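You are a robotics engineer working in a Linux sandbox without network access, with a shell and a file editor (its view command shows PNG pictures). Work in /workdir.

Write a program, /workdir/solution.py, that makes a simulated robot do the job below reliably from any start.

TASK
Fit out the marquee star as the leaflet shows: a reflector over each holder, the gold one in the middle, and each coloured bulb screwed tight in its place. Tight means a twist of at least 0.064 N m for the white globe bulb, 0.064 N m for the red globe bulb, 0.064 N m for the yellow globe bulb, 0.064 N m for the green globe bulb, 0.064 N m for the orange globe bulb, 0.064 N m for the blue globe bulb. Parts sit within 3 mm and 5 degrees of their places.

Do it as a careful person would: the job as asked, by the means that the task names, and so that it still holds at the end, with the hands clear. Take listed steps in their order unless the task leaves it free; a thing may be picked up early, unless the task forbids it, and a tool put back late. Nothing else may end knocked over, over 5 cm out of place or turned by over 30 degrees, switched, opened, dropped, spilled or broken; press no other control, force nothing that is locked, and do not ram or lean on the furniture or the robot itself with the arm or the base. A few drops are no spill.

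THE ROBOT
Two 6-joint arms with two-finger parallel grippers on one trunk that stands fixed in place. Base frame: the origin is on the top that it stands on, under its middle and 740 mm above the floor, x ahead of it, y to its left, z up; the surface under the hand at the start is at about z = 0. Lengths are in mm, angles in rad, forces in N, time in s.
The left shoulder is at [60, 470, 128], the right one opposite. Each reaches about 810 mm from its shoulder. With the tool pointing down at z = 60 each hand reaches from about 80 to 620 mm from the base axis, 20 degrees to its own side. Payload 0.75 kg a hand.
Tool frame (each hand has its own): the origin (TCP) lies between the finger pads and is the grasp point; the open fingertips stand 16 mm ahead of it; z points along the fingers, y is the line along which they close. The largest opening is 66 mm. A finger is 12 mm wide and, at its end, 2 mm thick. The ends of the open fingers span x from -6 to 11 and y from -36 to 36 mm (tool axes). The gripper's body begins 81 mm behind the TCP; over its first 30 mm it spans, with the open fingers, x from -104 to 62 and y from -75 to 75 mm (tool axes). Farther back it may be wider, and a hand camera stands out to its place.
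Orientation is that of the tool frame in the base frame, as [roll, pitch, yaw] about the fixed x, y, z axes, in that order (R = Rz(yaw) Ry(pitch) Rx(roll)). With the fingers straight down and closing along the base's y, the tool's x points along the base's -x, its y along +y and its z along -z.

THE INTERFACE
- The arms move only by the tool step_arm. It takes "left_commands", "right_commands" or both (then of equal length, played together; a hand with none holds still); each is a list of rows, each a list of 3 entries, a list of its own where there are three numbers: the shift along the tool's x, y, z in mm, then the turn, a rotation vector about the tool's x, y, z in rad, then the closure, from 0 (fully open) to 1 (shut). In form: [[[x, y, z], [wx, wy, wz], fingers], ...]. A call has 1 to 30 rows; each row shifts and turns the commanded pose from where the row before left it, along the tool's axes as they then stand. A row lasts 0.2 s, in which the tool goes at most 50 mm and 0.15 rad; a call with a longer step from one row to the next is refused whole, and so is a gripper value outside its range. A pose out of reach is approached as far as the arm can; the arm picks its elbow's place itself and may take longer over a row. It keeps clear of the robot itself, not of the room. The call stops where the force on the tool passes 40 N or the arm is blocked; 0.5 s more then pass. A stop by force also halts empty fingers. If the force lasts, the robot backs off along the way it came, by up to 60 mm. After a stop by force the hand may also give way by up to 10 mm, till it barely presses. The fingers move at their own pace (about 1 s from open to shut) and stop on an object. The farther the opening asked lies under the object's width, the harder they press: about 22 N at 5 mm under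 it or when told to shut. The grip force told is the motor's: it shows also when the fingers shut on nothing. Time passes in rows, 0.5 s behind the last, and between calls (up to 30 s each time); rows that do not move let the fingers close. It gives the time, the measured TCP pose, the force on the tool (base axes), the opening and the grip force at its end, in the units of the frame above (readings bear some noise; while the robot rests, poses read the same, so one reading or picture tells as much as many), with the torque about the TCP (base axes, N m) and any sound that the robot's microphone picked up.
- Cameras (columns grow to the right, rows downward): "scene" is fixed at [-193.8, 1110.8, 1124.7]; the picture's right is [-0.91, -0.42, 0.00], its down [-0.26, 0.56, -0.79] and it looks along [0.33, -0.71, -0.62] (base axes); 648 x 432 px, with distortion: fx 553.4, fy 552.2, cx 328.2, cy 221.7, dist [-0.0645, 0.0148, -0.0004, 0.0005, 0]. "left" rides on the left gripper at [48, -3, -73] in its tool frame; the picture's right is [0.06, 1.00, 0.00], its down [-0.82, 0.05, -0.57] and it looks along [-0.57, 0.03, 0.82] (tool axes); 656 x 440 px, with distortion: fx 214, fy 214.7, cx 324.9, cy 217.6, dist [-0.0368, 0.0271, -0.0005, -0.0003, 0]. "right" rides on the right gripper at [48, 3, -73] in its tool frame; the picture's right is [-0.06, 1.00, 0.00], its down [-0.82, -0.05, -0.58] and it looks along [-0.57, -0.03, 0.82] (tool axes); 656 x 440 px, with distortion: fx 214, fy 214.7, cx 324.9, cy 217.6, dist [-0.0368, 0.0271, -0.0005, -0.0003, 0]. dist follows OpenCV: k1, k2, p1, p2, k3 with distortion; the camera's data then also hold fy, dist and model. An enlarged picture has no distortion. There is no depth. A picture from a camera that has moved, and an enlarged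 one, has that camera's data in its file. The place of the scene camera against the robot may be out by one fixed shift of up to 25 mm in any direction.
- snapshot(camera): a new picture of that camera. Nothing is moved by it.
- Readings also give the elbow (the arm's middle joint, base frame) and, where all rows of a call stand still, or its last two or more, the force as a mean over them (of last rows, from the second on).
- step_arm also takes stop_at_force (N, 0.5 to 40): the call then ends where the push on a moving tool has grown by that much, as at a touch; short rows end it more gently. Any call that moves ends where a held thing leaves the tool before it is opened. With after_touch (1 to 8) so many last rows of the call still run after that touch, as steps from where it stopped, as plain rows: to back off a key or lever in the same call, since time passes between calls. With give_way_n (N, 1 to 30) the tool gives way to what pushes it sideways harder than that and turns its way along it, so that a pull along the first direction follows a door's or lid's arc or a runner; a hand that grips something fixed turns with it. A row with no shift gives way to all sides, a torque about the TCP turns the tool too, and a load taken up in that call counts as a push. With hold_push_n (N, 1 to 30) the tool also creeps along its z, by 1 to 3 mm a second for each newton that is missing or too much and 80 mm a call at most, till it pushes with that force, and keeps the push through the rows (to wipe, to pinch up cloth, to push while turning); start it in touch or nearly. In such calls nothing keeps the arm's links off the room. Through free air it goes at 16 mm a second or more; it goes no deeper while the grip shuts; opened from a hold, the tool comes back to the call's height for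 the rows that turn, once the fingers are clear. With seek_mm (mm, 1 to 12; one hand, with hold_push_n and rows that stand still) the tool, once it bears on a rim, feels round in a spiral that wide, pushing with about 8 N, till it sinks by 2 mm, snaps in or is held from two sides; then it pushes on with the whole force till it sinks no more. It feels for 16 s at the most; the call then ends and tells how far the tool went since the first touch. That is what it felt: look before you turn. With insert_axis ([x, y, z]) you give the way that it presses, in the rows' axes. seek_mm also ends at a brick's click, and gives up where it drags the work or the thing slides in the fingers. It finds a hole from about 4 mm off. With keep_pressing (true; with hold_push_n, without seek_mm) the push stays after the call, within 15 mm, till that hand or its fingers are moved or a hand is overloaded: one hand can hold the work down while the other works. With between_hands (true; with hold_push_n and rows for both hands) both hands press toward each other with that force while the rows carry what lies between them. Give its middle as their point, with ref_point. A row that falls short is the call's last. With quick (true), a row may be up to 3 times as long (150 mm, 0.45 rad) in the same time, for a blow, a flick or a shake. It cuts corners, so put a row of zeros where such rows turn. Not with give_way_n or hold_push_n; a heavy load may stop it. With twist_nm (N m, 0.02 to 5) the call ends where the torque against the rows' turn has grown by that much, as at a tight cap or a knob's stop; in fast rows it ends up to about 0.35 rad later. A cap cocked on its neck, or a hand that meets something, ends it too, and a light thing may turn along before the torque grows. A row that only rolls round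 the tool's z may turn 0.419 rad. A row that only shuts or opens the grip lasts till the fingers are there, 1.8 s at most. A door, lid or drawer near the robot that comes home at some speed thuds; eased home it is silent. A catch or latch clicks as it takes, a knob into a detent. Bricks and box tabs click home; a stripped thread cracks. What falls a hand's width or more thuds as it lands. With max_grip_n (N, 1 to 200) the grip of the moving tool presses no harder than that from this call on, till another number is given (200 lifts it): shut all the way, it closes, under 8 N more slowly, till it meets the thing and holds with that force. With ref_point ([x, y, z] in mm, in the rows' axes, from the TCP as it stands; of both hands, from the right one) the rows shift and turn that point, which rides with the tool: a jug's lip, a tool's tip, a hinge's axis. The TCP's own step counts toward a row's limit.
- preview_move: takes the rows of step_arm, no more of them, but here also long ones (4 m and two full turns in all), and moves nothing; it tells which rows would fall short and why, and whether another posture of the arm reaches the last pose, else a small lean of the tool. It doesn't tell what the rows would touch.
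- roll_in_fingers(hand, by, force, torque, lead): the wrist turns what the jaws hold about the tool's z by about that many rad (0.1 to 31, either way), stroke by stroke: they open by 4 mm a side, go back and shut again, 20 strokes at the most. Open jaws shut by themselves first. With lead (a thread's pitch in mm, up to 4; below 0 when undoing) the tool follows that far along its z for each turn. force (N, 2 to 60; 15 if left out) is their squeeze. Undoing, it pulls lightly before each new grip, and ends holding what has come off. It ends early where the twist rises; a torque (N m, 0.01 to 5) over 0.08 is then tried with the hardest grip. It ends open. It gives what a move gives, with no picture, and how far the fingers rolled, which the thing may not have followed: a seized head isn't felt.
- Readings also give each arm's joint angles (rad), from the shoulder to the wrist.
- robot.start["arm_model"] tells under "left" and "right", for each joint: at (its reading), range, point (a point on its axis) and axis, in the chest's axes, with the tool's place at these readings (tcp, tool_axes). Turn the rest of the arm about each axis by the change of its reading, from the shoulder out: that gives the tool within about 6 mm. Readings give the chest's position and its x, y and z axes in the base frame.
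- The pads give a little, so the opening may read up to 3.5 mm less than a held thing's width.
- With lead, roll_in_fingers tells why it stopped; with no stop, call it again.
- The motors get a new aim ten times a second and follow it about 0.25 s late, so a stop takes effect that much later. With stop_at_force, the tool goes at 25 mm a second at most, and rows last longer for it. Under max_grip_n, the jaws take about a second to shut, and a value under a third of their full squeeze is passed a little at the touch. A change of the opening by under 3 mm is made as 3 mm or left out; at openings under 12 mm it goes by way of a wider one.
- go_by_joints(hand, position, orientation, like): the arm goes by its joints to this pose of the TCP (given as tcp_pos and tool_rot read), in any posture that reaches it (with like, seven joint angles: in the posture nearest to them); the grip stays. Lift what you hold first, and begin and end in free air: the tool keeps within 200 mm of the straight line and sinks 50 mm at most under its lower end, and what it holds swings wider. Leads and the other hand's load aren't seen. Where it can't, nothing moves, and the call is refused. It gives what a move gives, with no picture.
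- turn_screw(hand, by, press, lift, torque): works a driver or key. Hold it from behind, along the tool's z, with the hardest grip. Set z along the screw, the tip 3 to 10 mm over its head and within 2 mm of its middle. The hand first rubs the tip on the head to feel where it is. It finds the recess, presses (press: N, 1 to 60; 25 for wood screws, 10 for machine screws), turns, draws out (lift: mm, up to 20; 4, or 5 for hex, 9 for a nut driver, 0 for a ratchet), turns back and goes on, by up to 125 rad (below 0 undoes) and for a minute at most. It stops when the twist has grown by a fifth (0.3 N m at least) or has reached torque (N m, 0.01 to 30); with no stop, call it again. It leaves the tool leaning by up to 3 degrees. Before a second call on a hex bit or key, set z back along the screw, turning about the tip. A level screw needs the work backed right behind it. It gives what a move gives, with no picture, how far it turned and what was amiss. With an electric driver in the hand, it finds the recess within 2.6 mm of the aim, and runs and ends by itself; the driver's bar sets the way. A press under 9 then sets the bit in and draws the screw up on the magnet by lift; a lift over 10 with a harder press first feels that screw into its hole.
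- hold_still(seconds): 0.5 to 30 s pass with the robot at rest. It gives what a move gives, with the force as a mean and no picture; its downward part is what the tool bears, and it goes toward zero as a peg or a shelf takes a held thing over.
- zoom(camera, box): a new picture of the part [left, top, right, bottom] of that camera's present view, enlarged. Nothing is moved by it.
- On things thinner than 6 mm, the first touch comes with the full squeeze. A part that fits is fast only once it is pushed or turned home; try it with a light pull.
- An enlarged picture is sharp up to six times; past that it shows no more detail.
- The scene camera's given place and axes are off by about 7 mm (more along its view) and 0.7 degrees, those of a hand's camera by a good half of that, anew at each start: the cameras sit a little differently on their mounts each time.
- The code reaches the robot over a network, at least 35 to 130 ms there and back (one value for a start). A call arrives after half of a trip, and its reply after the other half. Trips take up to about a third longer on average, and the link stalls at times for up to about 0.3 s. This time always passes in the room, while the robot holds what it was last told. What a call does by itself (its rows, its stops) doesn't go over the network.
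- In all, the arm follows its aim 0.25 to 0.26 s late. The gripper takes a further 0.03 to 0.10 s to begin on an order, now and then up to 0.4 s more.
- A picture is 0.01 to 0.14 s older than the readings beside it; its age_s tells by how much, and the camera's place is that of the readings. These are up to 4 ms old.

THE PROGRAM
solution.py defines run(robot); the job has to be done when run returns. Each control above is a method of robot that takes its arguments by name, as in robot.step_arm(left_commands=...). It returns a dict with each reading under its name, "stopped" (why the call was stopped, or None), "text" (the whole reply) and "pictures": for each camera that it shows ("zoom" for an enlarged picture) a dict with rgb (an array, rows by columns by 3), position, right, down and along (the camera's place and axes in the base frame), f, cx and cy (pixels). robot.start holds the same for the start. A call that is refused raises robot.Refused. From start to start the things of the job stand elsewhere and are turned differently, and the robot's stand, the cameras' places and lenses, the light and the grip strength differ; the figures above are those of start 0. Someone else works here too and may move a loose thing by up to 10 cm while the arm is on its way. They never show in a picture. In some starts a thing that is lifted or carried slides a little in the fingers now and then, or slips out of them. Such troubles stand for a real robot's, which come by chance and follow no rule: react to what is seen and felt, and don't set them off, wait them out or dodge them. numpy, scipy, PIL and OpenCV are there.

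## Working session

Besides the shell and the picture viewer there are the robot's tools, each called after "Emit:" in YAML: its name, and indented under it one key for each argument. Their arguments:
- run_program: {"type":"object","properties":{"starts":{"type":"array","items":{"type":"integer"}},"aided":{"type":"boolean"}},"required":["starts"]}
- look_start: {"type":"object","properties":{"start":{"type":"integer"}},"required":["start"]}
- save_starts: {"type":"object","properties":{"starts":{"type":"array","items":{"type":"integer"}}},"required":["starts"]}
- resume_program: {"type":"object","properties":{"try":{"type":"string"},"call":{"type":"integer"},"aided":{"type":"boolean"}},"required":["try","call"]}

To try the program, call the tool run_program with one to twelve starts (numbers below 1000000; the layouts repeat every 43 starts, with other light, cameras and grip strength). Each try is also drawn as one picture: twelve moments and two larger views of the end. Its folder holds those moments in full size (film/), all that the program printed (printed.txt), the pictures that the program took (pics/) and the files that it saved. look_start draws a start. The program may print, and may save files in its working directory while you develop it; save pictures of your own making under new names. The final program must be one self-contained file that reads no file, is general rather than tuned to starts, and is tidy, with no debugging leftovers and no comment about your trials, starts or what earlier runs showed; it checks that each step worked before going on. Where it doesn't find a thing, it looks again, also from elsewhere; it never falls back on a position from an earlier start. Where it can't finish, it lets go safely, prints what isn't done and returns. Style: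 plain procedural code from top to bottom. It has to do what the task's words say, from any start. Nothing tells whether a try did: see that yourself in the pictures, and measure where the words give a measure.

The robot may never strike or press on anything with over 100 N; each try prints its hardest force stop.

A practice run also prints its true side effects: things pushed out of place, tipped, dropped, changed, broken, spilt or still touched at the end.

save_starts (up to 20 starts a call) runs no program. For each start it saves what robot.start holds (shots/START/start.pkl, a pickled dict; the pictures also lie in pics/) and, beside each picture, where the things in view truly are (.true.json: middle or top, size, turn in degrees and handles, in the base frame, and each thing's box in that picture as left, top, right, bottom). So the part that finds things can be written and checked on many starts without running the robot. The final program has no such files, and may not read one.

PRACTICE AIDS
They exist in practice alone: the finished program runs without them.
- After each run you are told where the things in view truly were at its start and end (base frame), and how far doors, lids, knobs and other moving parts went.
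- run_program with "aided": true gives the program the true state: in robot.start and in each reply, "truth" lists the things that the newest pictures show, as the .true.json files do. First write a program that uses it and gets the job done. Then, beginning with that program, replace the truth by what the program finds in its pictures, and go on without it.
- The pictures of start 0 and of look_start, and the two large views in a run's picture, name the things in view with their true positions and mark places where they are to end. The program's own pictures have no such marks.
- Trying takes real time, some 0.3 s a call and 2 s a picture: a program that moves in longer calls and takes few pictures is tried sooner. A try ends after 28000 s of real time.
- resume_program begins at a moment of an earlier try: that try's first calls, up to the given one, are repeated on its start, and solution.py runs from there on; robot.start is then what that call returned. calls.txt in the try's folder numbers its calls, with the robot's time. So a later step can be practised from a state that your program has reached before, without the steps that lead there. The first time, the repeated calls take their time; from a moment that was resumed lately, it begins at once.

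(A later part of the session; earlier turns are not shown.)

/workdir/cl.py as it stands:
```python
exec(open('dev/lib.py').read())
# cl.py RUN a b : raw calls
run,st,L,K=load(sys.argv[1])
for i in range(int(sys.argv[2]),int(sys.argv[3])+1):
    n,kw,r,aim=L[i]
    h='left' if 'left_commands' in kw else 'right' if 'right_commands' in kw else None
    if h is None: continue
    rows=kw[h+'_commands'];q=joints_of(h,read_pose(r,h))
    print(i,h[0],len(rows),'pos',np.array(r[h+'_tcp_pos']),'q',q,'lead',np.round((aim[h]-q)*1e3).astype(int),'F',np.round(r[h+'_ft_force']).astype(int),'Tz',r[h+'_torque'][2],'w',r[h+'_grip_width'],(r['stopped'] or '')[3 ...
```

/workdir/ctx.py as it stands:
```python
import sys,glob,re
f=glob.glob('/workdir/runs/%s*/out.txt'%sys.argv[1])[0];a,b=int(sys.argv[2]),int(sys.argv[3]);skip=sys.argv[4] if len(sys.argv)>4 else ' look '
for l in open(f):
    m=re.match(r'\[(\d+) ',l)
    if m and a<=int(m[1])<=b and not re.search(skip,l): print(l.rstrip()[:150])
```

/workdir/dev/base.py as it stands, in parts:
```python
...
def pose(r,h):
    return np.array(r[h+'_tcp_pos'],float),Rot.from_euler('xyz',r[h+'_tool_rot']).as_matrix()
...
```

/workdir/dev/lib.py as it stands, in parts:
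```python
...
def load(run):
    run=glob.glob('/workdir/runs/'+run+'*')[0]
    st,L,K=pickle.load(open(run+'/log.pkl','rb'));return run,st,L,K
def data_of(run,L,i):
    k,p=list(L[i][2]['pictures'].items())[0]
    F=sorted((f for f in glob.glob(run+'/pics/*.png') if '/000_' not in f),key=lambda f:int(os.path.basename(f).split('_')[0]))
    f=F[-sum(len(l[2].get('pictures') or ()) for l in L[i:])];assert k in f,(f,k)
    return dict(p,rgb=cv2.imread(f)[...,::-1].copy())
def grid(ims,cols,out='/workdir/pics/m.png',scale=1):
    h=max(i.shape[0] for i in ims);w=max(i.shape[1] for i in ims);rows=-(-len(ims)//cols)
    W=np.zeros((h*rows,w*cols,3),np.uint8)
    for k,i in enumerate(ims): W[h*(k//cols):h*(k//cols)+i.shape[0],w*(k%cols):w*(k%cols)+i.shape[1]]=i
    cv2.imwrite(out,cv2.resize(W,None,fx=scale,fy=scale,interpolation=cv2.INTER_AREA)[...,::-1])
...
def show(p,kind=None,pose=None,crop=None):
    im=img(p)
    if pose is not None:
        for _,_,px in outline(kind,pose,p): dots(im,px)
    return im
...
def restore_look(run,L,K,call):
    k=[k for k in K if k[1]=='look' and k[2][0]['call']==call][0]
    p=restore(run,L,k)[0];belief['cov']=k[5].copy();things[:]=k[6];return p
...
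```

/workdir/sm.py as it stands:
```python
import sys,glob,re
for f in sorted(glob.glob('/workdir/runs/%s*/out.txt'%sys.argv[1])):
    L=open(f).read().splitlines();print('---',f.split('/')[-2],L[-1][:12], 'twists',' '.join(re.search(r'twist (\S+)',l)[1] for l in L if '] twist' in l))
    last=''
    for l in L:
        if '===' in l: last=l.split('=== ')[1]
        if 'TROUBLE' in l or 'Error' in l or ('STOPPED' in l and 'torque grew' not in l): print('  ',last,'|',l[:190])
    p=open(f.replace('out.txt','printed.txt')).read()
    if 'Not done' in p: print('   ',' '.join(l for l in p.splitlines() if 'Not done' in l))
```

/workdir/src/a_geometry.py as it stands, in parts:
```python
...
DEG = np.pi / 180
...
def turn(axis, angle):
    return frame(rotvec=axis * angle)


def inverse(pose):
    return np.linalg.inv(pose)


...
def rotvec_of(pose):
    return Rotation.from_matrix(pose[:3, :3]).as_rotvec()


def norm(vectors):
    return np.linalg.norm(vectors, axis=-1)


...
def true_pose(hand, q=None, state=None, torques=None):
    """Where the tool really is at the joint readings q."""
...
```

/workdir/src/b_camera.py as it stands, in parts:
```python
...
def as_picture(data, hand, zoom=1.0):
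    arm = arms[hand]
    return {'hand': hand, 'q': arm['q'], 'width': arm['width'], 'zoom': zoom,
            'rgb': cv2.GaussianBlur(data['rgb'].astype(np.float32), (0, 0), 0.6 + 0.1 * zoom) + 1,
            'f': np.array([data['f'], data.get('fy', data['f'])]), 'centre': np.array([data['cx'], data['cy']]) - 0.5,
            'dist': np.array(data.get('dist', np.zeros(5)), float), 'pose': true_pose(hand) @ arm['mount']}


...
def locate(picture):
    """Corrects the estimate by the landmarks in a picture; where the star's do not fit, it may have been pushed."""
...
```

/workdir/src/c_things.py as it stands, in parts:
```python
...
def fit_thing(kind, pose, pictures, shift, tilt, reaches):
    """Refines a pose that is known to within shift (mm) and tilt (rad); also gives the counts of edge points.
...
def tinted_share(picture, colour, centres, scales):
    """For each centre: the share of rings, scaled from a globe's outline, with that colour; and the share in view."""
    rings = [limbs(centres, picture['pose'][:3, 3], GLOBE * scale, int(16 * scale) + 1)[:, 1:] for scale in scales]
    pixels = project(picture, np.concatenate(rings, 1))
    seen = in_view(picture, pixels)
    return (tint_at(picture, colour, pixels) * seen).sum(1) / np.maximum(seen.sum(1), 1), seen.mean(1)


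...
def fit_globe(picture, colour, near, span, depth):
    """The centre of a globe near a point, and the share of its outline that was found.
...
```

Emit:
run_program:
  starts: [0,6,14,16]

```text
start 0: the program ran to its end; ended at 1091 s after 905 calls; force stops 0; side effects: none; picture: runs/027_start0/film.png
truly, at the start (base frame, mm): gold reflector middle [542.0, 235.0, 16.0], turned 14.0 degrees; silver reflector middle [469.0, 273.0, 20.0], turned -90.0 degrees; silver reflector middle [279.0, 168.0, 20.0], turned -90.0 degrees; silver reflector middle [374.0, 168.0, 20.0], turned -90.0 degrees; silver reflector middle [469.0, 168.0, 20.0], turned -90.0 degrees; silver reflector middle [204.0, 256.0, 15.0], turned -70.0 degrees; white globe bulb middle [361.0, -440.0, 20.0], turned 12.0 degrees; red globe bulb middle [339.0, -231.0, 33.0], turned 86.0 degrees; yellow globe bulb middle [500.0, -414.0, 31.0], turned -106.0 degrees; green globe bulb middle [469.0, -262.0, 42.0], turned -90.0 degrees; orange globe bulb middle [529.0, -345.0, 31.0], turned 88.0 degrees; blue globe bulb middle [220.0, -433.0, 20.0], turned 79.0 degrees; marquee star middle [376.0, -47.0, 32.0], turned -90.0 degrees; black project board middle [374.0, -47.0, 13.0], turned -90.0 degrees; marquee star leaflet middle [647.0, -63.0, 133.0], turned -89.0 degrees; blue t-shirt middle [353.0, 485.0, 46.0], its own corners (two of the hem, then the upper outer ends) [[310.0, 386.0, 2.0], [328.0, 418.0, 1.0], [392.0, 388.0, 30.0], [378.0, 389.0, 4.0]], the middle of its top edge [374.0, 543.0, 79.0], 12% lying open
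truly, at the end (base frame, mm): gold reflector middle [353.0, -45.0, 45.0], turned -60.0 degrees; silver reflector middle [379.0, 32.0, 45.0], turned -127.0 degrees; silver reflector middle [287.0, 3.0, 45.0], turned -101.0 degrees; silver reflector middle [435.0, -45.0, 45.0], turned 17.0 degrees; silver reflector middle [287.0, -93.0, 45.0], turned -116.0 degrees; silver reflector middle [379.0, -123.0, 45.0], turned 34.0 degrees; white globe bulb middle [353.0, -45.0, 68.0], turned -140.0 degrees; red globe bulb middle [435.0, -45.0, 68.0], turned -89.0 degrees; yellow globe bulb middle [378.0, 33.0, 68.0], turned -118.0 degrees; green globe bulb middle [287.0, 3.0, 68.0], turned -67.0 degrees; orange globe bulb middle [287.0, -94.0, 68.0], turned -166.0 degrees; blue globe bulb middle [379.0, -123.0, 68.0], turned -127.0 degrees; blue t-shirt middle [353.0, 485.0, 46.0], its own corners (two of the hem, then the upper outer ends) [[310.0, 386.0, 2.0], [328.0, 418.0, 1.0], [392.0, 388.0, 30.0], [378.0, 389.0, 4.0]], the middle of its top edge [374.0, 543.0, 79.0], 12% lying open; black project board middle [375.0, -46.0, 13.0], turned -90.0 degrees; marquee star middle [377.0, -45.0, 32.0], turned -90.0 degrees

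start 6: the program ran to its end; ended at 1139 s after 951 calls; force stops 0; side effects: none; picture: runs/027_start6/film.png
truly, at the start (base frame, mm): gold reflector middle [324.0, 273.0, 20.0], turned -90.0 degrees; silver reflector middle [419.0, 273.0, 20.0], turned -90.0 degrees; silver reflector middle [229.0, 168.0, 20.0], turned -90.0 degrees; silver reflector middle [324.0, 168.0, 20.0], turned -90.0 degrees; silver reflector middle [419.0, 168.0, 20.0], turned -90.0 degrees; silver reflector middle [155.0, 303.0, 15.0], turned 40.0 degrees; white globe bulb middle [255.0, -451.0, 19.0], turned 20.0 degrees; red globe bulb middle [324.0, -262.0, 42.0], turned -90.0 degrees; yellow globe bulb middle [456.0, -401.0, 30.0], turned 116.0 degrees; green globe bulb middle [482.0, -155.0, 31.0], turned -132.0 degrees; orange globe bulb middle [235.0, -190.0, 35.0], turned -8.0 degrees; blue globe bulb middle [207.0, -461.0, 20.0], turned 140.0 degrees; marquee star middle [326.0, -47.0, 32.0], turned -90.0 degrees; black project board middle [324.0, -47.0, 13.0], turned -90.0 degrees; marquee star leaflet middle [594.0, -47.0, 133.0], turned -90.0 degrees; blue t-shirt middle [302.0, 485.0, 46.0], its own corners (two of the hem, then the upper outer ends) [[260.0, 386.0, 2.0], [278.0, 418.0, 2.0], [342.0, 388.0, 30.0], [328.0, 389.0, 4.0]], the middle of its top edge [324.0, 543.0, 79.0], 12% lying open
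truly, at the end (base frame, mm): gold reflector middle [301.0, -46.0, 45.0], turned -54.0 degrees; silver reflector middle [383.0, -47.0, 45.0], turned -57.0 degrees; silver reflector middle [236.0, 2.0, 45.0], turned -138.0 degrees; silver reflector middle [328.0, 31.0, 45.0], turned -68.0 degrees; silver reflector middle [236.0, -94.0, 45.0], turned 133.0 degrees; silver reflector middle [327.0, -125.0, 45.0], turned 166.0 degrees; white globe bulb middle [302.0, -47.0, 68.0], turned 150.0 degrees; red globe bulb middle [384.0, -47.0, 68.0], turned -57.0 degrees; yellow globe bulb middle [328.0, 31.0, 68.0], turned -126.0 degrees; green globe bulb middle [236.0, 2.0, 68.0], turned -25.0 degrees; orange globe bulb middle [235.0, -95.0, 68.0], turned -51.0 degrees; blue globe bulb middle [327.0, -125.0, 68.0], turned 140.0 degrees; blue t-shirt middle [302.0, 485.0, 46.0], its own corners (two of the hem, then the upper outer ends) [[260.0, 386.0, 2.0], [278.0, 418.0, 2.0], [342.0, 388.0, 30.0], [328.0, 389.0, 4.0]], the middle of its top edge [324.0, 543.0, 79.0], 12% lying open; black project board middle [324.0, -47.0, 13.0], turned -90.0 degrees; marquee star middle [326.0, -47.0, 32.0], turned -90.0 degrees

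start 14: the program ran to its end; ended at 1196 s after 1045 calls; force stops 0; side effects: none; picture: runs/027_start14/film.png
truly, at the start (base frame, mm): gold reflector middle [203.0, 304.0, 15.0], turned -46.0 degrees; silver reflector middle [542.0, 254.0, 16.0], turned -104.0 degrees; silver reflector middle [290.0, 147.0, 20.0], turned -80.0 degrees; silver reflector middle [379.0, 155.0, 20.0], turned -6.0 degrees; silver reflector middle [469.0, 168.0, 20.0], turned -90.0 degrees; silver reflector middle [279.0, 273.0, 20.0], turned -90.0 degrees; white globe bulb middle [374.0, -367.0, 42.0], turned -90.0 degrees; red globe bulb middle [374.0, -262.0, 42.0], turned -90.0 degrees; yellow globe bulb middle [527.0, -402.0, 31.0], turned -113.0 degrees; green globe bulb middle [534.0, -212.0, 31.0], turned 57.0 degrees; orange globe bulb middle [279.0, -262.0, 42.0], turned -90.0 degrees; blue globe bulb middle [365.0, -462.0, 20.0], turned -28.0 degrees; marquee star middle [376.0, -47.0, 32.0], turned -90.0 degrees; black project board middle [374.0, -47.0, 13.0], turned -90.0 degrees; marquee star leaflet middle [648.0, -65.0, 133.0], turned -90.0 degrees; blue t-shirt middle [353.0, 485.0, 46.0], its own corners (two of the hem, then the upper outer ends) [[310.0, 386.0, 2.0], [328.0, 418.0, 1.0], [392.0, 388.0, 30.0], [378.0, 389.0, 4.0]], the middle of its top edge [374.0, 543.0, 79.0], 12% lying open
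truly, at the end (base frame, mm): gold reflector middle [352.0, -47.0, 45.0], turned 80.0 degrees; silver reflector middle [286.0, 2.0, 45.0], turned -62.0 degrees; silver reflector middle [379.0, 30.0, 45.0], turned -70.0 degrees; silver reflector middle [377.0, -125.0, 45.0], turned -148.0 degrees; silver reflector middle [286.0, -94.0, 45.0], turned -126.0 degrees; silver reflector middle [435.0, -48.0, 45.0], turned 113.0 degrees; white globe bulb middle [353.0, -47.0, 68.0], turned -32.0 degrees; red globe bulb middle [435.0, -48.0, 68.0], turned -48.0 degrees; yellow globe bulb middle [379.0, 31.0, 68.0], turned -94.0 degrees; green globe bulb middle [287.0, 2.0, 68.0], turned 53.0 degrees; orange globe bulb middle [286.0, -95.0, 68.0], turned -56.0 degrees; blue globe bulb middle [377.0, -125.0, 68.0], turned -112.0 degrees; blue t-shirt middle [353.0, 485.0, 46.0], its own corners (two of the hem, then the upper outer ends) [[310.0, 386.0, 2.0], [328.0, 418.0, 1.0], [392.0, 388.0, 30.0], [378.0, 389.0, 4.0]], the middle of its top edge [374.0, 543.0, 79.0], 12% lying open; black project board middle [374.0, -47.0, 13.0], turned -90.0 degrees; marquee star middle [377.0, -47.0, 32.0], turned -90.0 degrees

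start 16: the program ran to its end; ended at 1261 s after 1101 calls; force stops 0; side effects: none; picture: runs/027_start16/film.png
truly, at the start (base frame, mm): gold reflector middle [374.0, 273.0, 20.0], turned -90.0 degrees; silver reflector middle [469.0, 273.0, 20.0], turned -90.0 degrees; silver reflector middle [279.0, 168.0, 20.0], turned -90.0 degrees; silver reflector middle [374.0, 168.0, 20.0], turned -90.0 degrees; silver reflector middle [469.0, 168.0, 20.0], turned -90.0 degrees; silver reflector middle [279.0, 273.0, 20.0], turned -90.0 degrees; white globe bulb middle [357.0, -304.0, 31.0], turned 132.0 degrees; red globe bulb middle [395.0, -225.0, 30.0], turned 94.0 degrees; yellow globe bulb middle [517.0, -367.0, 31.0], turned -1.0 degrees; green globe bulb middle [523.0, -254.0, 30.0], turned -27.0 degrees; orange globe bulb middle [274.0, -229.0, 31.0], turned 126.0 degrees; blue globe bulb middle [199.0, -452.0, 20.0], turned -137.0 degrees; marquee star middle [376.0, -47.0, 32.0], turned -90.0 degrees; black project board middle [374.0, -47.0, 13.0], turned -90.0 degrees; marquee star leaflet middle [650.0, -48.0, 133.0], turned -90.0 degrees; blue t-shirt middle [353.0, 484.0, 46.0], its own corners (two of the hem, then the upper outer ends) [[311.0, 386.0, 2.0], [329.0, 418.0, 1.0], [392.0, 387.0, 30.0], [379.0, 388.0, 4.0]], the middle of its top edge [374.0, 543.0, 79.0], 12% lying open
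truly, at the end (base frame, mm): gold reflector middle [350.0, -48.0, 45.0], turned -20.0 degrees; silver reflector middle [432.0, -48.0, 45.0], turned 161.0 degrees; silver reflector middle [285.0, -97.0, 45.0], turned 125.0 degrees; silver reflector middle [377.0, -127.0, 45.0], turned 18.0 degrees; silver reflector middle [376.0, 30.0, 45.0], turned -66.0 degrees; silver reflector middle [285.0, 0.0, 45.0], turned -117.0 degrees; white globe bulb middle [351.0, -48.0, 68.0], turned -142.0 degrees; red globe bulb middle [433.0, -48.0, 68.0], turned -101.0 degrees; yellow globe bulb middle [376.0, 30.0, 68.0], turned -172.0 degrees; green globe bulb middle [284.0, -1.0, 68.0], turned -175.0 degrees; orange globe bulb middle [285.0, -97.0, 68.0], turned -2.0 degrees; blue globe bulb middle [377.0, -126.0, 68.0], turned -112.0 degrees; blue t-shirt middle [353.0, 484.0, 46.0], its own corners (two of the hem, then the upper outer ends) [[311.0, 386.0, 2.0], [329.0, 418.0, 1.0], [392.0, 387.0, 30.0], [379.0, 388.0, 4.0]], the middle of its top edge [374.0, 543.0, 79.0], 12% lying open; black project board middle [374.0, -47.0, 13.0], turned -90.0 degrees; marquee star middle [375.0, -48.0, 32.0], turned -90.0 degrees
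```

```bash
cd /workdir && python3 sm.py 027
```

```text
--- 027_start0 [904 1088] = twists 0.37 0.21 0.27 0.32 0.22 0.22
--- 027_start14 [1044 1193]  twists 0.17 0.50 0.20 0.35 0.17 0.22
   fit_reflector 5 | [71 102] TROUBLE fit_reflector the part does not show in the fingers
   fit_bulb 3 | [724 814] TROUBLE fit_bulb the part does not show in the fingers
   fit_bulb 5 | [922 1060] TROUBLE fit_bulb the part does not show in the fingers
--- 027_start16 [1100 1259]  twists 0.29 0.34 0.34 0.39 0.23 0.20
   fit_bulb 1 | [394 434] TROUBLE fit_bulb the fingers did not close on the part
--- 027_start6 [950 1137] = twists 0.30 0.22 0.20 0.36 0.31 0.22
```

```bash
cd /workdir && grep -h "twist\|not tight" runs/027*/out.txt | cut -c1-130; python3 ctx.py 027_start14 58 80; echo; python3 ctx.py 027_start14 690 760; echo; python3 ctx.py 027_start14 895 950; echo; python3 ctx.py 027_start16 368 420; cat v1.py t37.py
```

```text
[321 389] twist 0.37 at -0.65 [ 0.06  0.04  0.04  0.01  0.   -0.   -0.01  0.01  0.04  0.04  0.12  0.37]
[415 506] twist 0.21 at -0.63 [ 0.   -0.   -0.05  0.04  0.01  0.05  0.08  0.12  0.15  0.13  0.14  0.21]
[537 652] twist 0.27 at -0.63 [ 0.04  0.04  0.04 -0.01  0.05 -0.    0.1   0.14  0.13  0.15  0.13  0.27]
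[658 799] twist 0.32 at -0.64 [0.04 0.02 0.04 0.02 0.02 0.   0.11 0.12 0.14 0.13 0.13 0.32]
[744 905] not tight [-0.02  0.05  0.04  0.04  0.03  0.02  0.02 -0.01  0.    0.01  0.01  0.03]
[784 945] twist 0.22 at -0.64 [0.02 0.02 0.04 0.08 0.02 0.   0.11 0.11 0.11 0.16 0.13 0.22]
[899 1084] twist 0.22 at -0.69 [0.04 0.04 0.05 0.05 0.01 0.03 0.04 0.11 0.12 0.1  0.15 0.22]
[316 365] twist 0.17 at -0.69 [ 0.05 -0.    0.04  0.05  0.05  0.01  0.04  0.09  0.14  0.14  0.16  0.17]
[410 463] not tight [-0.01  0.02  0.02  0.02  0.01  0.03  0.    0.04 -0.01  0.02  0.03 -0.01]
[443 496] twist 0.50 at -0.72 [ 0.01  0.01  0.02  0.05  0.02 -0.01  0.01  0.14  0.1   0.16  0.14  0.5 ]
[566 628] twist 0.20 at -0.50 [0.01 0.01 0.02 0.04 0.07 0.09 0.09 0.13 0.14 0.1  0.14 0.2 ]
[700 785] twist 0.35 at -0.66 [0.03 0.02 0.04 0.02 0.05 0.01 0.09 0.09 0.13 0.15 0.14 0.35]
[844 971] not tight [ 0.01  0.03 -0.    0.05  0.02  0.01  0.03 -0.    0.01  0.05  0.03  0.04]
[874 1001] twist 0.17 at -0.69 [0.03 0.04 0.01 0.04 0.02 0.03 0.04 0.11 0.12 0.12 0.13 0.17]
[1039 1189] twist 0.22 at -0.57 [0.01 0.03 0.03 0.02 0.01 0.06 0.11 0.1  0.12 0.13 0.15 0.22]
[372 405] twist 0.29 at -0.65 [ 0.02  0.03  0.    0.03 -0.01  0.02  0.1   0.11  0.08  0.12  0.15  0.29]
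[534 610] twist 0.34 at -0.64 [ 0.02  0.04  0.04  0.03 -0.    0.03  0.09  0.12  0.12  0.13  0.14  0.34]
[673 768] twist 0.34 at -0.57 [0.06 0.02 0.03 0.03 0.03 0.05 0.05 0.12 0.13 0.12 0.1  0.34]
[792 914] twist 0.39 at -0.72 [-0.01  0.03  0.01  0.02  0.03  0.    0.02  0.12  0.16  0.13  0.12  0.39]
[924 1053] not tight [ 0.01  0.02  0.    0.02  0.03 -0.01  0.04  0.05 -0.01  0.04 -0.01  0.05]
[956 1083] twist 0.23 at -0.70 [ 0.03 -0.   -0.01 -0.02 -0.01  0.01  0.04  0.1   0.12  0.15  0.11  0.23]
[1095 1255] twist 0.20 at -0.64 [0.03 0.05 0.02 0.03 0.05 0.05 0.1  0.11 0.14 0.13 0.13 0.2 ]
[330 388] twist 0.30 at -0.63 [0.   0.04 0.02 0.05 0.04 0.02 0.07 0.09 0.12 0.12 0.13 0.3 ]
[428 500] twist 0.22 at -0.70 [ 0.    0.03  0.03  0.05  0.05 -0.02  0.05  0.11  0.1   0.11  0.13  0.22]
[553 653] twist 0.20 at -0.70 [ 0.04  0.01 -0.    0.    0.05  0.02  0.02  0.1   0.12  0.12  0.15  0.2 ]
[687 816] twist 0.36 at -0.64 [ 0.04  0.02  0.02  0.03  0.01 -0.01  0.08  0.1   0.11  0.11  0.08  0.36]
[817 976] twist 0.31 at -0.65 [-0.02  0.03  0.02  0.04  0.04  0.02  0.1   0.09  0.13  0.13  0.17  0.31]
[945 1132] twist 0.22 at -0.64 [0.05 0.02 0.02 0.05 0.03 0.03 0.07 0.08 0.1  0.12 0.13 0.22]
[58 84] refit 57 [110 136]
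[58 84] seated 0 [-0.54 -0.47  1.32] 0.1
[58 84] CHECKPOINT 58 after call 58
[58 84] === fit_reflector 5
[58 84] planned left [-32.86  -0.   -46.93] lean 6 66.0
[62 94] refit 61 [114 122]
[62 94] hover shift [-1.55  0.43 -0.45] turn 1.2
[67 99] at part tcp [544.4  248.82  20.16] miss [ 0.96 -0.37  2.99] F [-1.3  1.2  1.6] T [-0.05 -0.11  0.01] w 65.9 0.0
[71 102] refit 70 [50 95]
[71 102] refit 70 [ 23 112]
[71 102] TROUBLE fit_reflector the part does not show in the fingers
[77 111] put down tcp [482.43 250.11  26.51] miss [ 1.01 -0.73  1.69] F [ 0.3 -0.1  1.7] T [0.12 0.03 0.07] w 49.4 9.5
[79 114] CHECKPOINT 79 after call 79
[79 114] === fit_reflector 5
[79 114] planned left [-32.86   0.   -46.93] lean 35 66.0

[700 785] twist 0.35 at -0.66 [0.03 0.02 0.04 0.02 0.05 0.01 0.09 0.09 0.13 0.15 0.14 0.35]
[700 785] stroke tcp [377.35  26.28  77.29] miss  F [-4.4  6.   7.6] T [-0.12 -0.06  0.3 ] w 37.8 13.3
[703 787] globe on [-0.11  0.26 24.95]
[704 788] CHECKPOINT 704 after call 704
[704 788] === fit_bulb 3
[708 795] refit 707 [117 132]
[708 795] seated 3 [-0.39  0.01  1.2 ] 0.3
[711 799] globe on [ 251.95 -220.07  -21.95]
[714 801] lies [ 537.21 -222.05   29.32] tilt 100 way -42 score 44
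[714 801] planned right [-36.87 -33.2   28.65] lean 29 58.0
[718 808] refit 717 score 18 turned 6.1
[718 808] hover shift [-0.06  1.37 -0.24] turn 6.1
[720 810] at part tcp [ 536.56 -221.31   27.67] miss [0.59 0.63 1.41] F [1.1 1.  2.6] T [-0.07  0.14 -0.05] w 57.8 0.0
[724 814] TROUBLE fit_bulb the part does not show in the fingers
[726 816] turning cost 3.90 8
[730 832] put down tcp [ 480.45 -211.54   30.66] miss [0.85 0.61 0.34] F [1.8 0.3 4.9] T [-0.05  0.05  0.04] w 36.6 7.4
[732 835] CHECKPOINT 732 after call 732
[732 835] === fit_bulb 3
[735 840] refit 734 [116 132]
[735 840] seated 3 [0.35 0.3  1.59] 0.3
[738 844] globe on [ 195.69 -210.99  -19.74]
[741 847] lies [ 480.29 -212.64   31.11] tilt 128 way -93 score 50
[741 847] planned right [-55.34   0.    14.83] lean 24 58.0
[745 855] refit 744 score 29 turned 1.9
[745 855] hover shift [ 0.76 -0.44 -0.05] turn 1.9
[748 859] at part tcp [ 480.72 -213.97   28.56] miss [0.34 0.9  2.5 ] F [-0.2 -1.9  1.7] T [-0.08  0.14  0.11] w 57.8 0.1
[752 862] refit 751 score 31 turned 0.9
[752 862] grip [ 2.82 -0.28  0.7 ] [-55.16   1.83  15.38] tilt 129.5
[752 862] turning cost 1.73 2
[756 872] put down tcp [ 479.21 -320.73   30.75] miss [1.36 2.75 0.25] F [-2.2 -2.5  4.2] T [ 0.16 -0.08  0.06] w 37.0 7.5

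[897 1026] refit 896 score 23 turned 1.6
[897 1026] grip [ 3.23 -0.33  0.02] [-50.15  20.6  -18.53] tilt 84.2
[897 1026] turning cost 2.18 3
[901 1035] put down tcp [ 366.54 -490.03   17.62] miss [ 2.88 -0.44  2.18] F [-1.8 -1.2  6.1] T [-0.02  0.17 -0.03] w 37.4 5.6
[906 1042] globe on [ -13.36 -361.38  -31.04]
[909 1045] lies [ 361.31 -490.13   19.82] tilt 90 way 120 score 56
[909 1045] planned right [-55.34   0.   -14.83] lean 15 58.0
[913 1051] refit 912 score 24 turned 10.5
[913 1051] hover shift [ 0.75 -1.31 -1.7 ] turn 10.5
[913 1051] planned right [-55.34  -0.   -14.83] lean 5 58.0
[916 1053] refit 915 score 25 turned 0.3
[916 1053] hover shift [-0.36  0.33  0.08] turn 0.3
[918 1056] at part tcp [ 361.62 -490.04   16.9 ] miss [ 0.09 -1.07  1.3 ] F [ 0.4 -0.7  2.1] T [ 0.05  0.18 -0.06] w 57.6 0.1
[922 1060] TROUBLE fit_bulb the part does not show in the fingers
[924 1062] turning cost 1.07 0
[928 1066] put down tcp [ 367.84 -491.36   17.3 ] miss [1.57 0.87 2.5 ] F [-0.4  0.1  4.6] T [0.05 0.13 0.06] w 36.2 6.7
[930 1069] CHECKPOINT 930 after call 930
[930 1069] === fit_bulb 5
[933 1072] refit 932 [118 132]
[933 1072] seated 5 [0.08 0.02 1.15] 0.1
[936 1076] globe on [  -5.3 -369.7  -29.9]
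[939 1078] lies [ 369.54 -499.12   20.57] tilt 63 way 104 score 53
[939 1078] planned right [-32.04   0.   -47.5 ] lean 29 58.0
[943 1086] refit 942 score 23 turned 1.7
[943 1086] hover shift [ 0.13 -1.13 -0.77] turn 1.7
[946 1089] at part tcp [ 368.51 -501.33   16.3 ] miss [1.16 1.09 3.5 ] F [-1.5 -0.1  2.1] T [-0.05  0.1  -0.08] w 57.9 0.1
[950 1093] refit 949 score 22 turned 0.9
[950 1093] grip [ 2.71  0.03 -1.08] [-32.57  -1.21 -47.12] tilt 63.4

[372 405] twist 0.29 at -0.65 [ 0.02  0.03  0.    0.03 -0.01  0.02  0.1   0.11  0.08  0.12  0.15  0.29]
[372 405] stroke tcp [349.17 -49.29  75.32] miss  F [-0.8 -2.   1.5] T [ 0.15 -0.09  0.25] w 36.3 16.5
[375 406] globe on [ 0.25 -0.02 25.37]
[376 407] CHECKPOINT 376 after call 376
[376 407] === fit_bulb 1
[379 409] refit 378 [121 136]
[379 409] seated 1 [-0.64  0.23  1.27] 0.2
[382 411] globe on [ -47.35 -176.14  -19.92]
[385 415] lies [ 382.59 -228.8    30.72] tilt 89 way -176 score 69
[385 415] planned right [-55.34  -0.   -14.83] lean 17 52.0
[388 423] refit 387 score 31 turned 8.5
[388 423] hover shift [-0.2   0.41  0.87] turn 8.5
[393 428] at part tcp [ 382.92 -228.33   34.62] miss [-0.53 -0.06 -3.03] F [-4.2  1.7 18.9] T [-0.71  0.14 -0.22] w 52.5 0.9
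[394 434] TROUBLE fit_bulb the fingers did not close on the part
[397 437] CHECKPOINT 397 after call 397
[397 437] === fit_bulb 1
[416 466] spotted red [ 382.01 -222.06   31.  ] 0.57
[416 466] spotted yellow [ 517.27 -370.74   31.  ] 0.87
[416 466] spotted green [ 513.81 -262.72   31.  ] 0.82
[416 466] spotted orange [ 250.13 -197.41   31.  ] 0.66
[416 466] spotted blue [ 188.85 -453.1    31.  ] 0.63
[419 475] refit 418 [123 136]
[419 475] seated 1 [-0.5  -0.56  1.47] 0.2
exec(open('dev/lib.py').read())
run,st,L,K=load(sys.argv[1]);cols=int(sys.argv[2]);sc=float(sys.argv[3]);ims=[]
for i in map(int,sys.argv[4:]):
    if i>=len(L) or not L[i][2].get('pictures'): print('no picture',i);continue
    im=data_of(run,L,i)['rgb'];cv2.putText(im,str(i),(5,25),0,.9,(0,255,0),2);ims.append(im)
grid(ims,cols,scale=sc)
exec(open('dev/lib.py').read())
# t37.py RUN calls: held overlays with holder
ims=[]
for a in sys.argv[1:]:
    r,c=a.split(':');c=int(c);run,st,L,K=load(r)
    k=[k for k in K if k[1]=='held' and k[2][0]['call']==c][0]
    restore_look(run,L,K,c-1)
    p=restore(run,L,k)[0];pose=k[7]
    im=np.clip(255*(p['rgb']/255)**.6,0,255).astype(np.uint8)
    im=cv2.resize(im,None,fx=2,fy=2,interpolation=cv2.INTER_CUBIC)
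    for _,_,px in outline(k[5],pose,p): dots(im,px*2+.5,r=1.5)
    h=min(range(6),key=lambda h:norm(offset_from(h,pose)[:2]))
    R=heading(np.linspace(0,6.283,40))
    for rad in (HOLDER_RADIUS,6.3): dots(im,project(p,carry(holder_pose(h),R*rad))*2+.5,(0,200,255),1.5)
    t=reflector_on(h)
    if t:
        for rad in (RIM_OUTER,RIM_INNER): dots(im,project(p,carry(placed(STAR)@t['seat'],R*rad))*2+.5,(255,0,255),1.5)
        print(a,'seat',t['seat'][:3,3]-HOLDERS[h],'eye',p['pose'][:3,3]-holder_pose(h)[:3,3],'tip',offset_from(h,pose@frame(-Z*CAP_END)))
    im=im[:640,250:1050].copy();cv2.putText(im,a[-7:],(5,630),0,1.1,(0,255,0),2);ims.append(im)
grid(ims,3,scale=.5)
```

View /workdir/runs/027_start14/film.png

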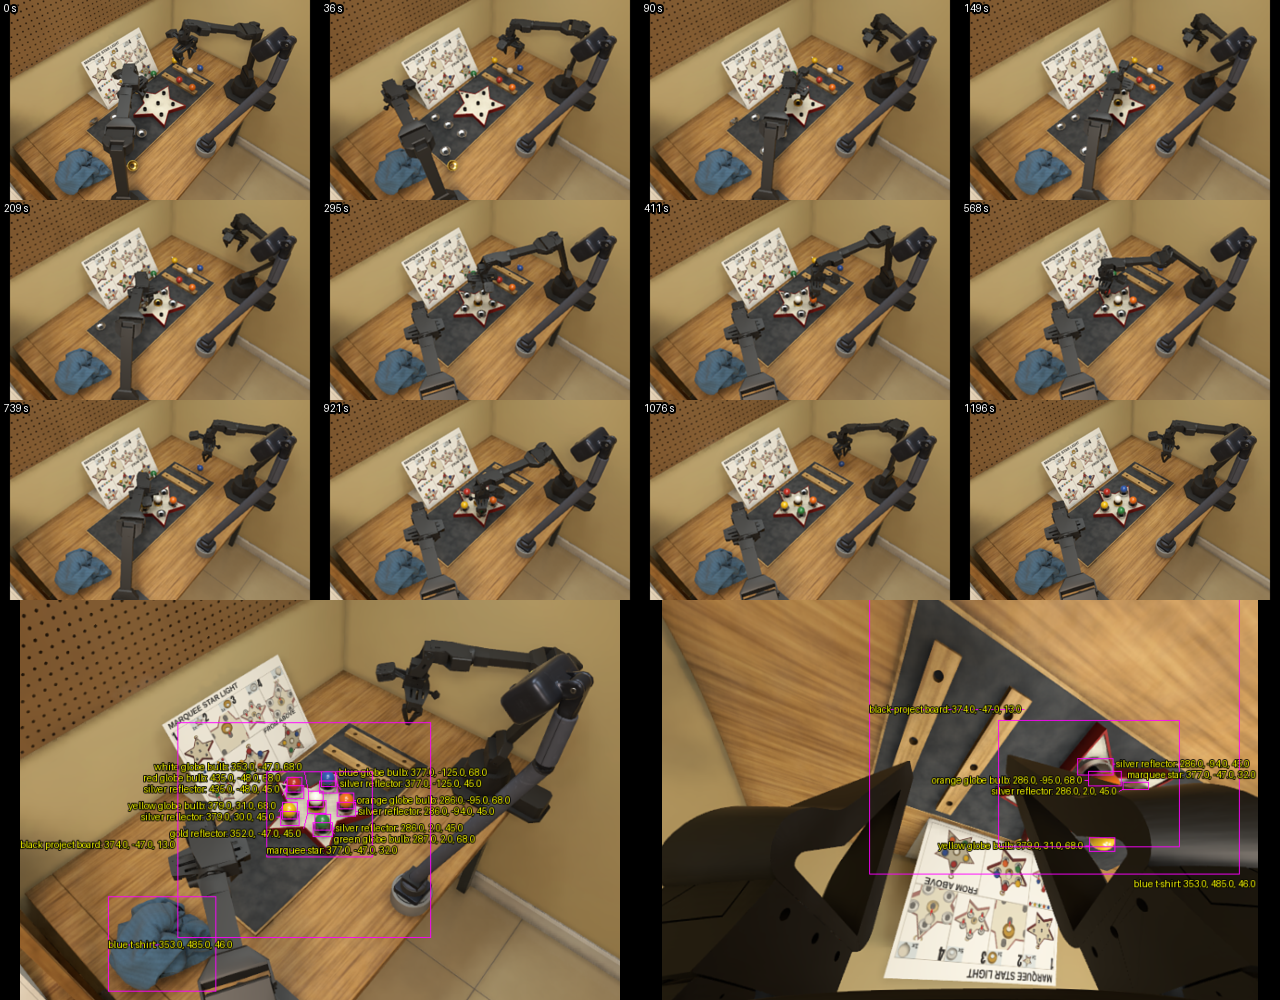

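```bash
cd /workdir && python3 v1.py 027_start14 3 0.66 61 70 717 723 915 921 && cp pics/m.png pics/m1.png && python3 v1.py 027_start16 3 0.66 381 384 386 387 && python3 cl.py 027_start16 386 397 && python3 ctx.py 027_start16 420 470
```

```text
388 r 4 pos [ 379.7 -225.5   36.6] q [ 0.76  0.45  1.73 -0.3   0.87 -2.24] lead [  4 -65 -65  21 116 -49] F [-2  2 11] Tz -0.2 w 52.5 
389 r 1 pos [ 380.2 -225.5   36.3] q [ 0.77  0.45  1.73 -0.31  0.87 -2.23] lead [ -4   5   8  -3 -11   4] F [-2  2 14] Tz -0.17 w 52.5 
390 r 1 pos [ 380.8 -225.2   36.2] q [ 0.77  0.45  1.73 -0.31  0.87 -2.23] lead [ -5  13   8   3 -10  -2] F [-5  0 17] Tz -0.21 w 52.8 
391 r 1 pos [ 380.7 -225.2   36.1] q [ 0.77  0.45  1.73 -0.31  0.87 -2.23] lead [-5 17  8  3 -9 -1] F [-4  1 19] Tz -0.18 w 52.5 
392 r 1 pos [ 380.7 -225.2   36. ] q [ 0.77  0.46  1.73 -0.31  0.87 -2.23] lead [ -6  17   9   4 -11   0] F [-4  2 19] Tz -0.22 w 52.5 
393 r 1 pos [ 382.2 -228.4   36.5] q [ 0.76  0.45  1.73 -0.32  0.87 -2.23] lead [  0  18   8  11 -15  -2] F [-6 -3 24] Tz -0.26 w 44.4 
394 r 1 pos [ 382.2 -228.4   36.5] q [ 0.76  0.45  1.73 -0.32  0.87 -2.23] lead [  0  18   8  11 -15  -2] F [-6 -4 25] Tz -0.24 w 44.4 
395 r 1 pos [ 381.2 -227.1   36.1] q [ 0.76  0.45  1.73 -0.31  0.87 -2.24] lead [ -1  19   6   2 -10  10] F [-6 -6 18] Tz 0.19 w 56.7 
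396 r 5 pos [ 382.1 -226.9   84. ] q [ 0.76  0.37  1.67 -0.28  1.01 -2.3 ] lead [   1  100   73  -30 -148   73] F [-1  0 -5] Tz 0.06 w 58.5 
397 r 26 pos [ 270.6 -337.5  226.5] q [ 0.52 -0.27  1.84  0.05  1.42  0.01] lead [  241   603  -180  -329  -414 -2313] F [5 4 2] Tz 0.01 w 58.5 
[422 477] globe on [ -47.97 -170.8   -20.19]
[425 480] lies [ 382.08 -224.16   31.06] tilt 89 way -179 score 67
[425 480] planned right [42.58 38.34  0.  ] lean 18 58.0
[428 486] refit 427 score 31 turned 1.0
[428 486] hover shift [-0.34  0.79 -0.23] turn 1.0
[429 488] at part tcp [ 381.27 -224.14   31.72] miss [ 0.47  0.77 -0.89] F [1.2 0.9 5.3] T [-0.17  0.08 -0.04] w 58.5 0.3
[433 491] refit 432 score 23 turned 5.3
[433 491] grip [-0.22  0.04  3.28] [45.08 35.25 -2.86] tilt 85.6
[433 491] turning cost 1.10 0
[437 499] put down tcp [ 431.76 -211.88   31.22] miss [-1.67  1.58 -0.22] F [-1.7 -0.5  5.7] T [0.02 0.05 0.  ] w 36.9 8.1
[442 506] globe on [  -7.23 -163.18  -19.58]
[445 508] lies [ 423.55 -214.4    32.91] tilt 63 way -71 score 55
[445 508] planned right [-32.04  -0.   -47.5 ] lean 29 58.0
[449 515] refit 448 score 26 turned 0.8
[449 515] hover shift [ 0.25  0.27 -1.35] turn 0.8
[450 517] at part tcp [ 423.17 -214.37   31.07] miss [0.62 0.23 0.49] F [1.1 1.2 1.5] T [-0.03  0.14  0.1 ] w 57.9 0.0
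[454 520] refit 453 score 26 turned 0.5
[454 520] grip [ 3.83 -0.03  0.88] [-31.72  -0.13 -47.71] tilt 62.7
[457 526] refit 456 score 23 turned 0.6
[457 526] grip [ 3.72 -0.01  1.29] [-32.05  -0.61 -47.49] tilt 0.7
[457 526] line up [ -1.21  -0.03 -22.01] aside 1.76
[460 527] refit 459 score 25 turned 0.2
[460 527] grip [ 3.72 -0.06  1.19] [-32.2   -0.74 -47.39] tilt 0.8
[460 527] line up [ 0.89  2.08 -5.03] aside 3.26
[468 532] refit 467 score 27 turned 0.3
[468 532] grip [3.65 0.04 1.6 ] [-32.19  -0.45 -47.4 ] tilt 0.5
[468 532] line up [-0.43 -0.47 -1.95] aside 0.45
```

View /workdir/pics/m1.png

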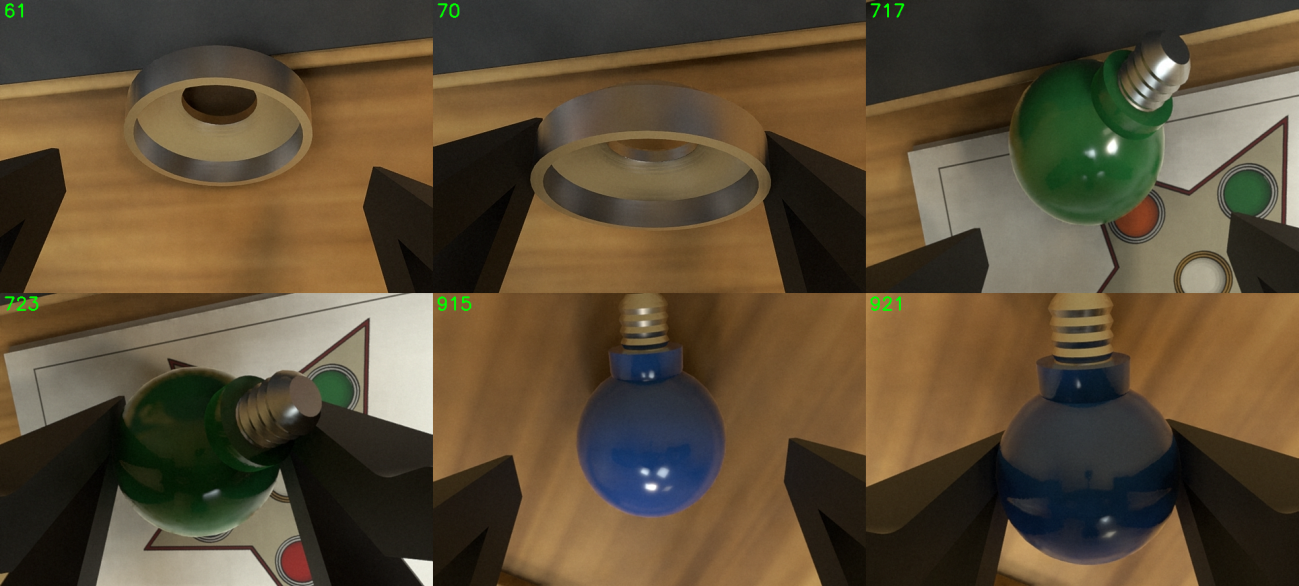

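View /workdir/pics/m.png

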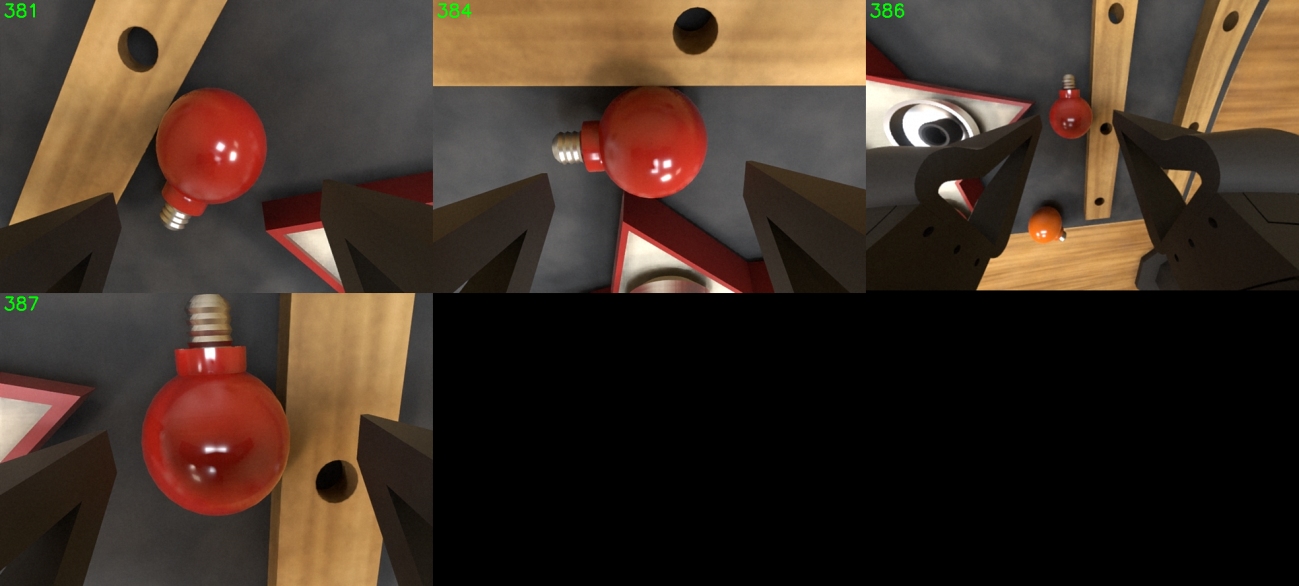

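```bash
cd /workdir && cat > t63.py <<'E'
exec(open('dev/lib.py').read())
def held_case(r,c):
    run,st,L,K=load(r);p=restore_look(run,L,K,c-1);locate(p)
    z=as_picture(data_of(run,L,c),p['hand'],L[c][2]['pictures']['zoom']['f']/p['f'][0]);z.update(q=p['q'],width=p['width'],pose=p['pose'],call=c)
    t=[t for t in things if 'grip' in t and t['seat'] is None];tool=true_pose(p['hand'],p['q'])
    t=min(t,key=lambda t:norm(t['pose'][:3,3]-tool[:3,3]));t['pose']=tool@t['grip'];return z,t
if __name__=='__main__':
  ims=[]
  for r,c in (('027_start14',723),('027_start14',921)):
    z,t=held_case(r,c);ce,sh=fit_globe(z,t['colour'],t['pose'][:3,3],14,20);print(ce-t['pose'][:3,3],sh,tinted_share(z,t['colour'],ce[None],(.35,.8)))
  for r,c in (('027_start14',70),('022_start17',153)):
    z,t=held_case(r,c);pose=t['pose'];ims.append(show(z,'reflector',pose));across=z['pose'][:3,0]@pose[:3,:3]
    fits=[]
    for tip in (0,-12,12,-24,24,-6,6):
        for search in ((2, 0.06, (4, 2.5, 1.5, 1, 1)), (4, 0.2, (10, 6, 4, 2.5, 1.5, 1, 1))):
            f,cn=fit_thing('reflector',pose@turn(across,tip*DEG),[z],*search);m=inverse(pose)@f;print(tip,search[0],cn.ravel(),m[:3,3],rotvec_of(m)/DEG);fits.append((cn[0,0],f))
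    ims.append(show(z,'reflector',max(fits,key=lambda f:f[0])[1]))
  grid(ims,2)
E
python3 t63.py
```

```text
[ 1.79 -0.72  0.93] 0.8181818181818182 (array([0.12]), array([0.94]))
[ 0.56 -0.62  1.84] 0.6875 (array([0.07]), array([0.94]))
0 2 [ 7 94] [ 0.15 -0.05 -0.09] [ 2.53 -0.29  0.  ]
0 4 [50 95] [-1.28 -0.91  3.67] [ 1.23 -2.58  0.  ]
-12 2 [ 22 112] [-0.16  0.12 -0.37] [ -2.23 -12.36  -0.05]
-12 4 [ 23 112] [-0.16  0.1  -0.37] [ -2.19 -12.37  -0.04]
12 2 [14 78] [-0.39 -0.07  0.26] [ 1.77 10.82  0.02]
12 4 [22 83] [ 1.5  -1.97 -0.91] [0.6  9.85 0.13]
-24 2 [ 21 123] [ 0.45 -0.09 -0.53] [ -3.37 -23.     0.02]
-24 4 [ 18 123] [-1.02  0.92 -0.99] [ -4.08 -14.99  -0.4 ]
24 2 [14 83] [ 0.    0.11 -0.84] [ 2.98 23.85  0.23]
24 4 [19 84] [ 1.03 -0.23  0.12] [ 2.49 27.3   0.45]
-6 2 [ 17 103] [-0.51  0.59  0.89] [-1.37 -6.67 -0.03]
-6 4 [ 22 112] [-0.16  0.12 -0.37] [ -2.23 -12.37  -0.02]
6 2 [14 82] [-0.7  -1.02 -0.3 ] [ 1.55  7.92 -0.  ]
6 4 [23 85] [ 2.7  -2.37 -1.44] [0.26 8.3  0.07]
0 2 [ 19 125] [-0.04  0.85 -0.73] [ 0.43  0.18 -0.  ]
0 4 [ 63 127] [-0.04  0.87 -2.98] [ 4.86 -1.57  0.  ]
-12 2 [ 18 122] [0.03 0.24 0.2 ] [-9.59  0.46 -0.06]
-12 4 [ 51 124] [ 0.55  2.94 -0.71] [-3.49 -1.51  0.12]
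12 2 [ 36 125] [-0.08  0.19 -1.72] [ 9.64 -1.15 -0.03]
12 4 [ 57 126] [ 0.54  0.36 -3.13] [6.18 0.28 0.11]
-24 2 [ 13 127] [ 0.18 -0.03 -0.94] [-24.06   1.46  -0.21]
-24 4 [ 33 118] [0.54 3.01 1.27] [-13.97   1.44  -0.29]
24 2 [ 25 114] [ 0.04 -0.36 -0.06] [23.05 -0.92  0.11]
24 4 [ 35 128] [-0.44 -2.36 -3.51] [13.61 -2.17 -0.24]
-6 2 [ 18 123] [ 0.29  0.47 -0.08] [-4.52  1.53 -0.1 ]
-6 4 [ 63 127] [-0.08  0.84 -3.04] [ 4.74 -1.71  0.05]
6 2 [ 27 123] [-0.11  0.66 -0.12] [7.01 2.06 0.15]
6 4 [ 64 126] [ 0.51  0.8  -3.  ] [5.08 0.17 0.05]
```

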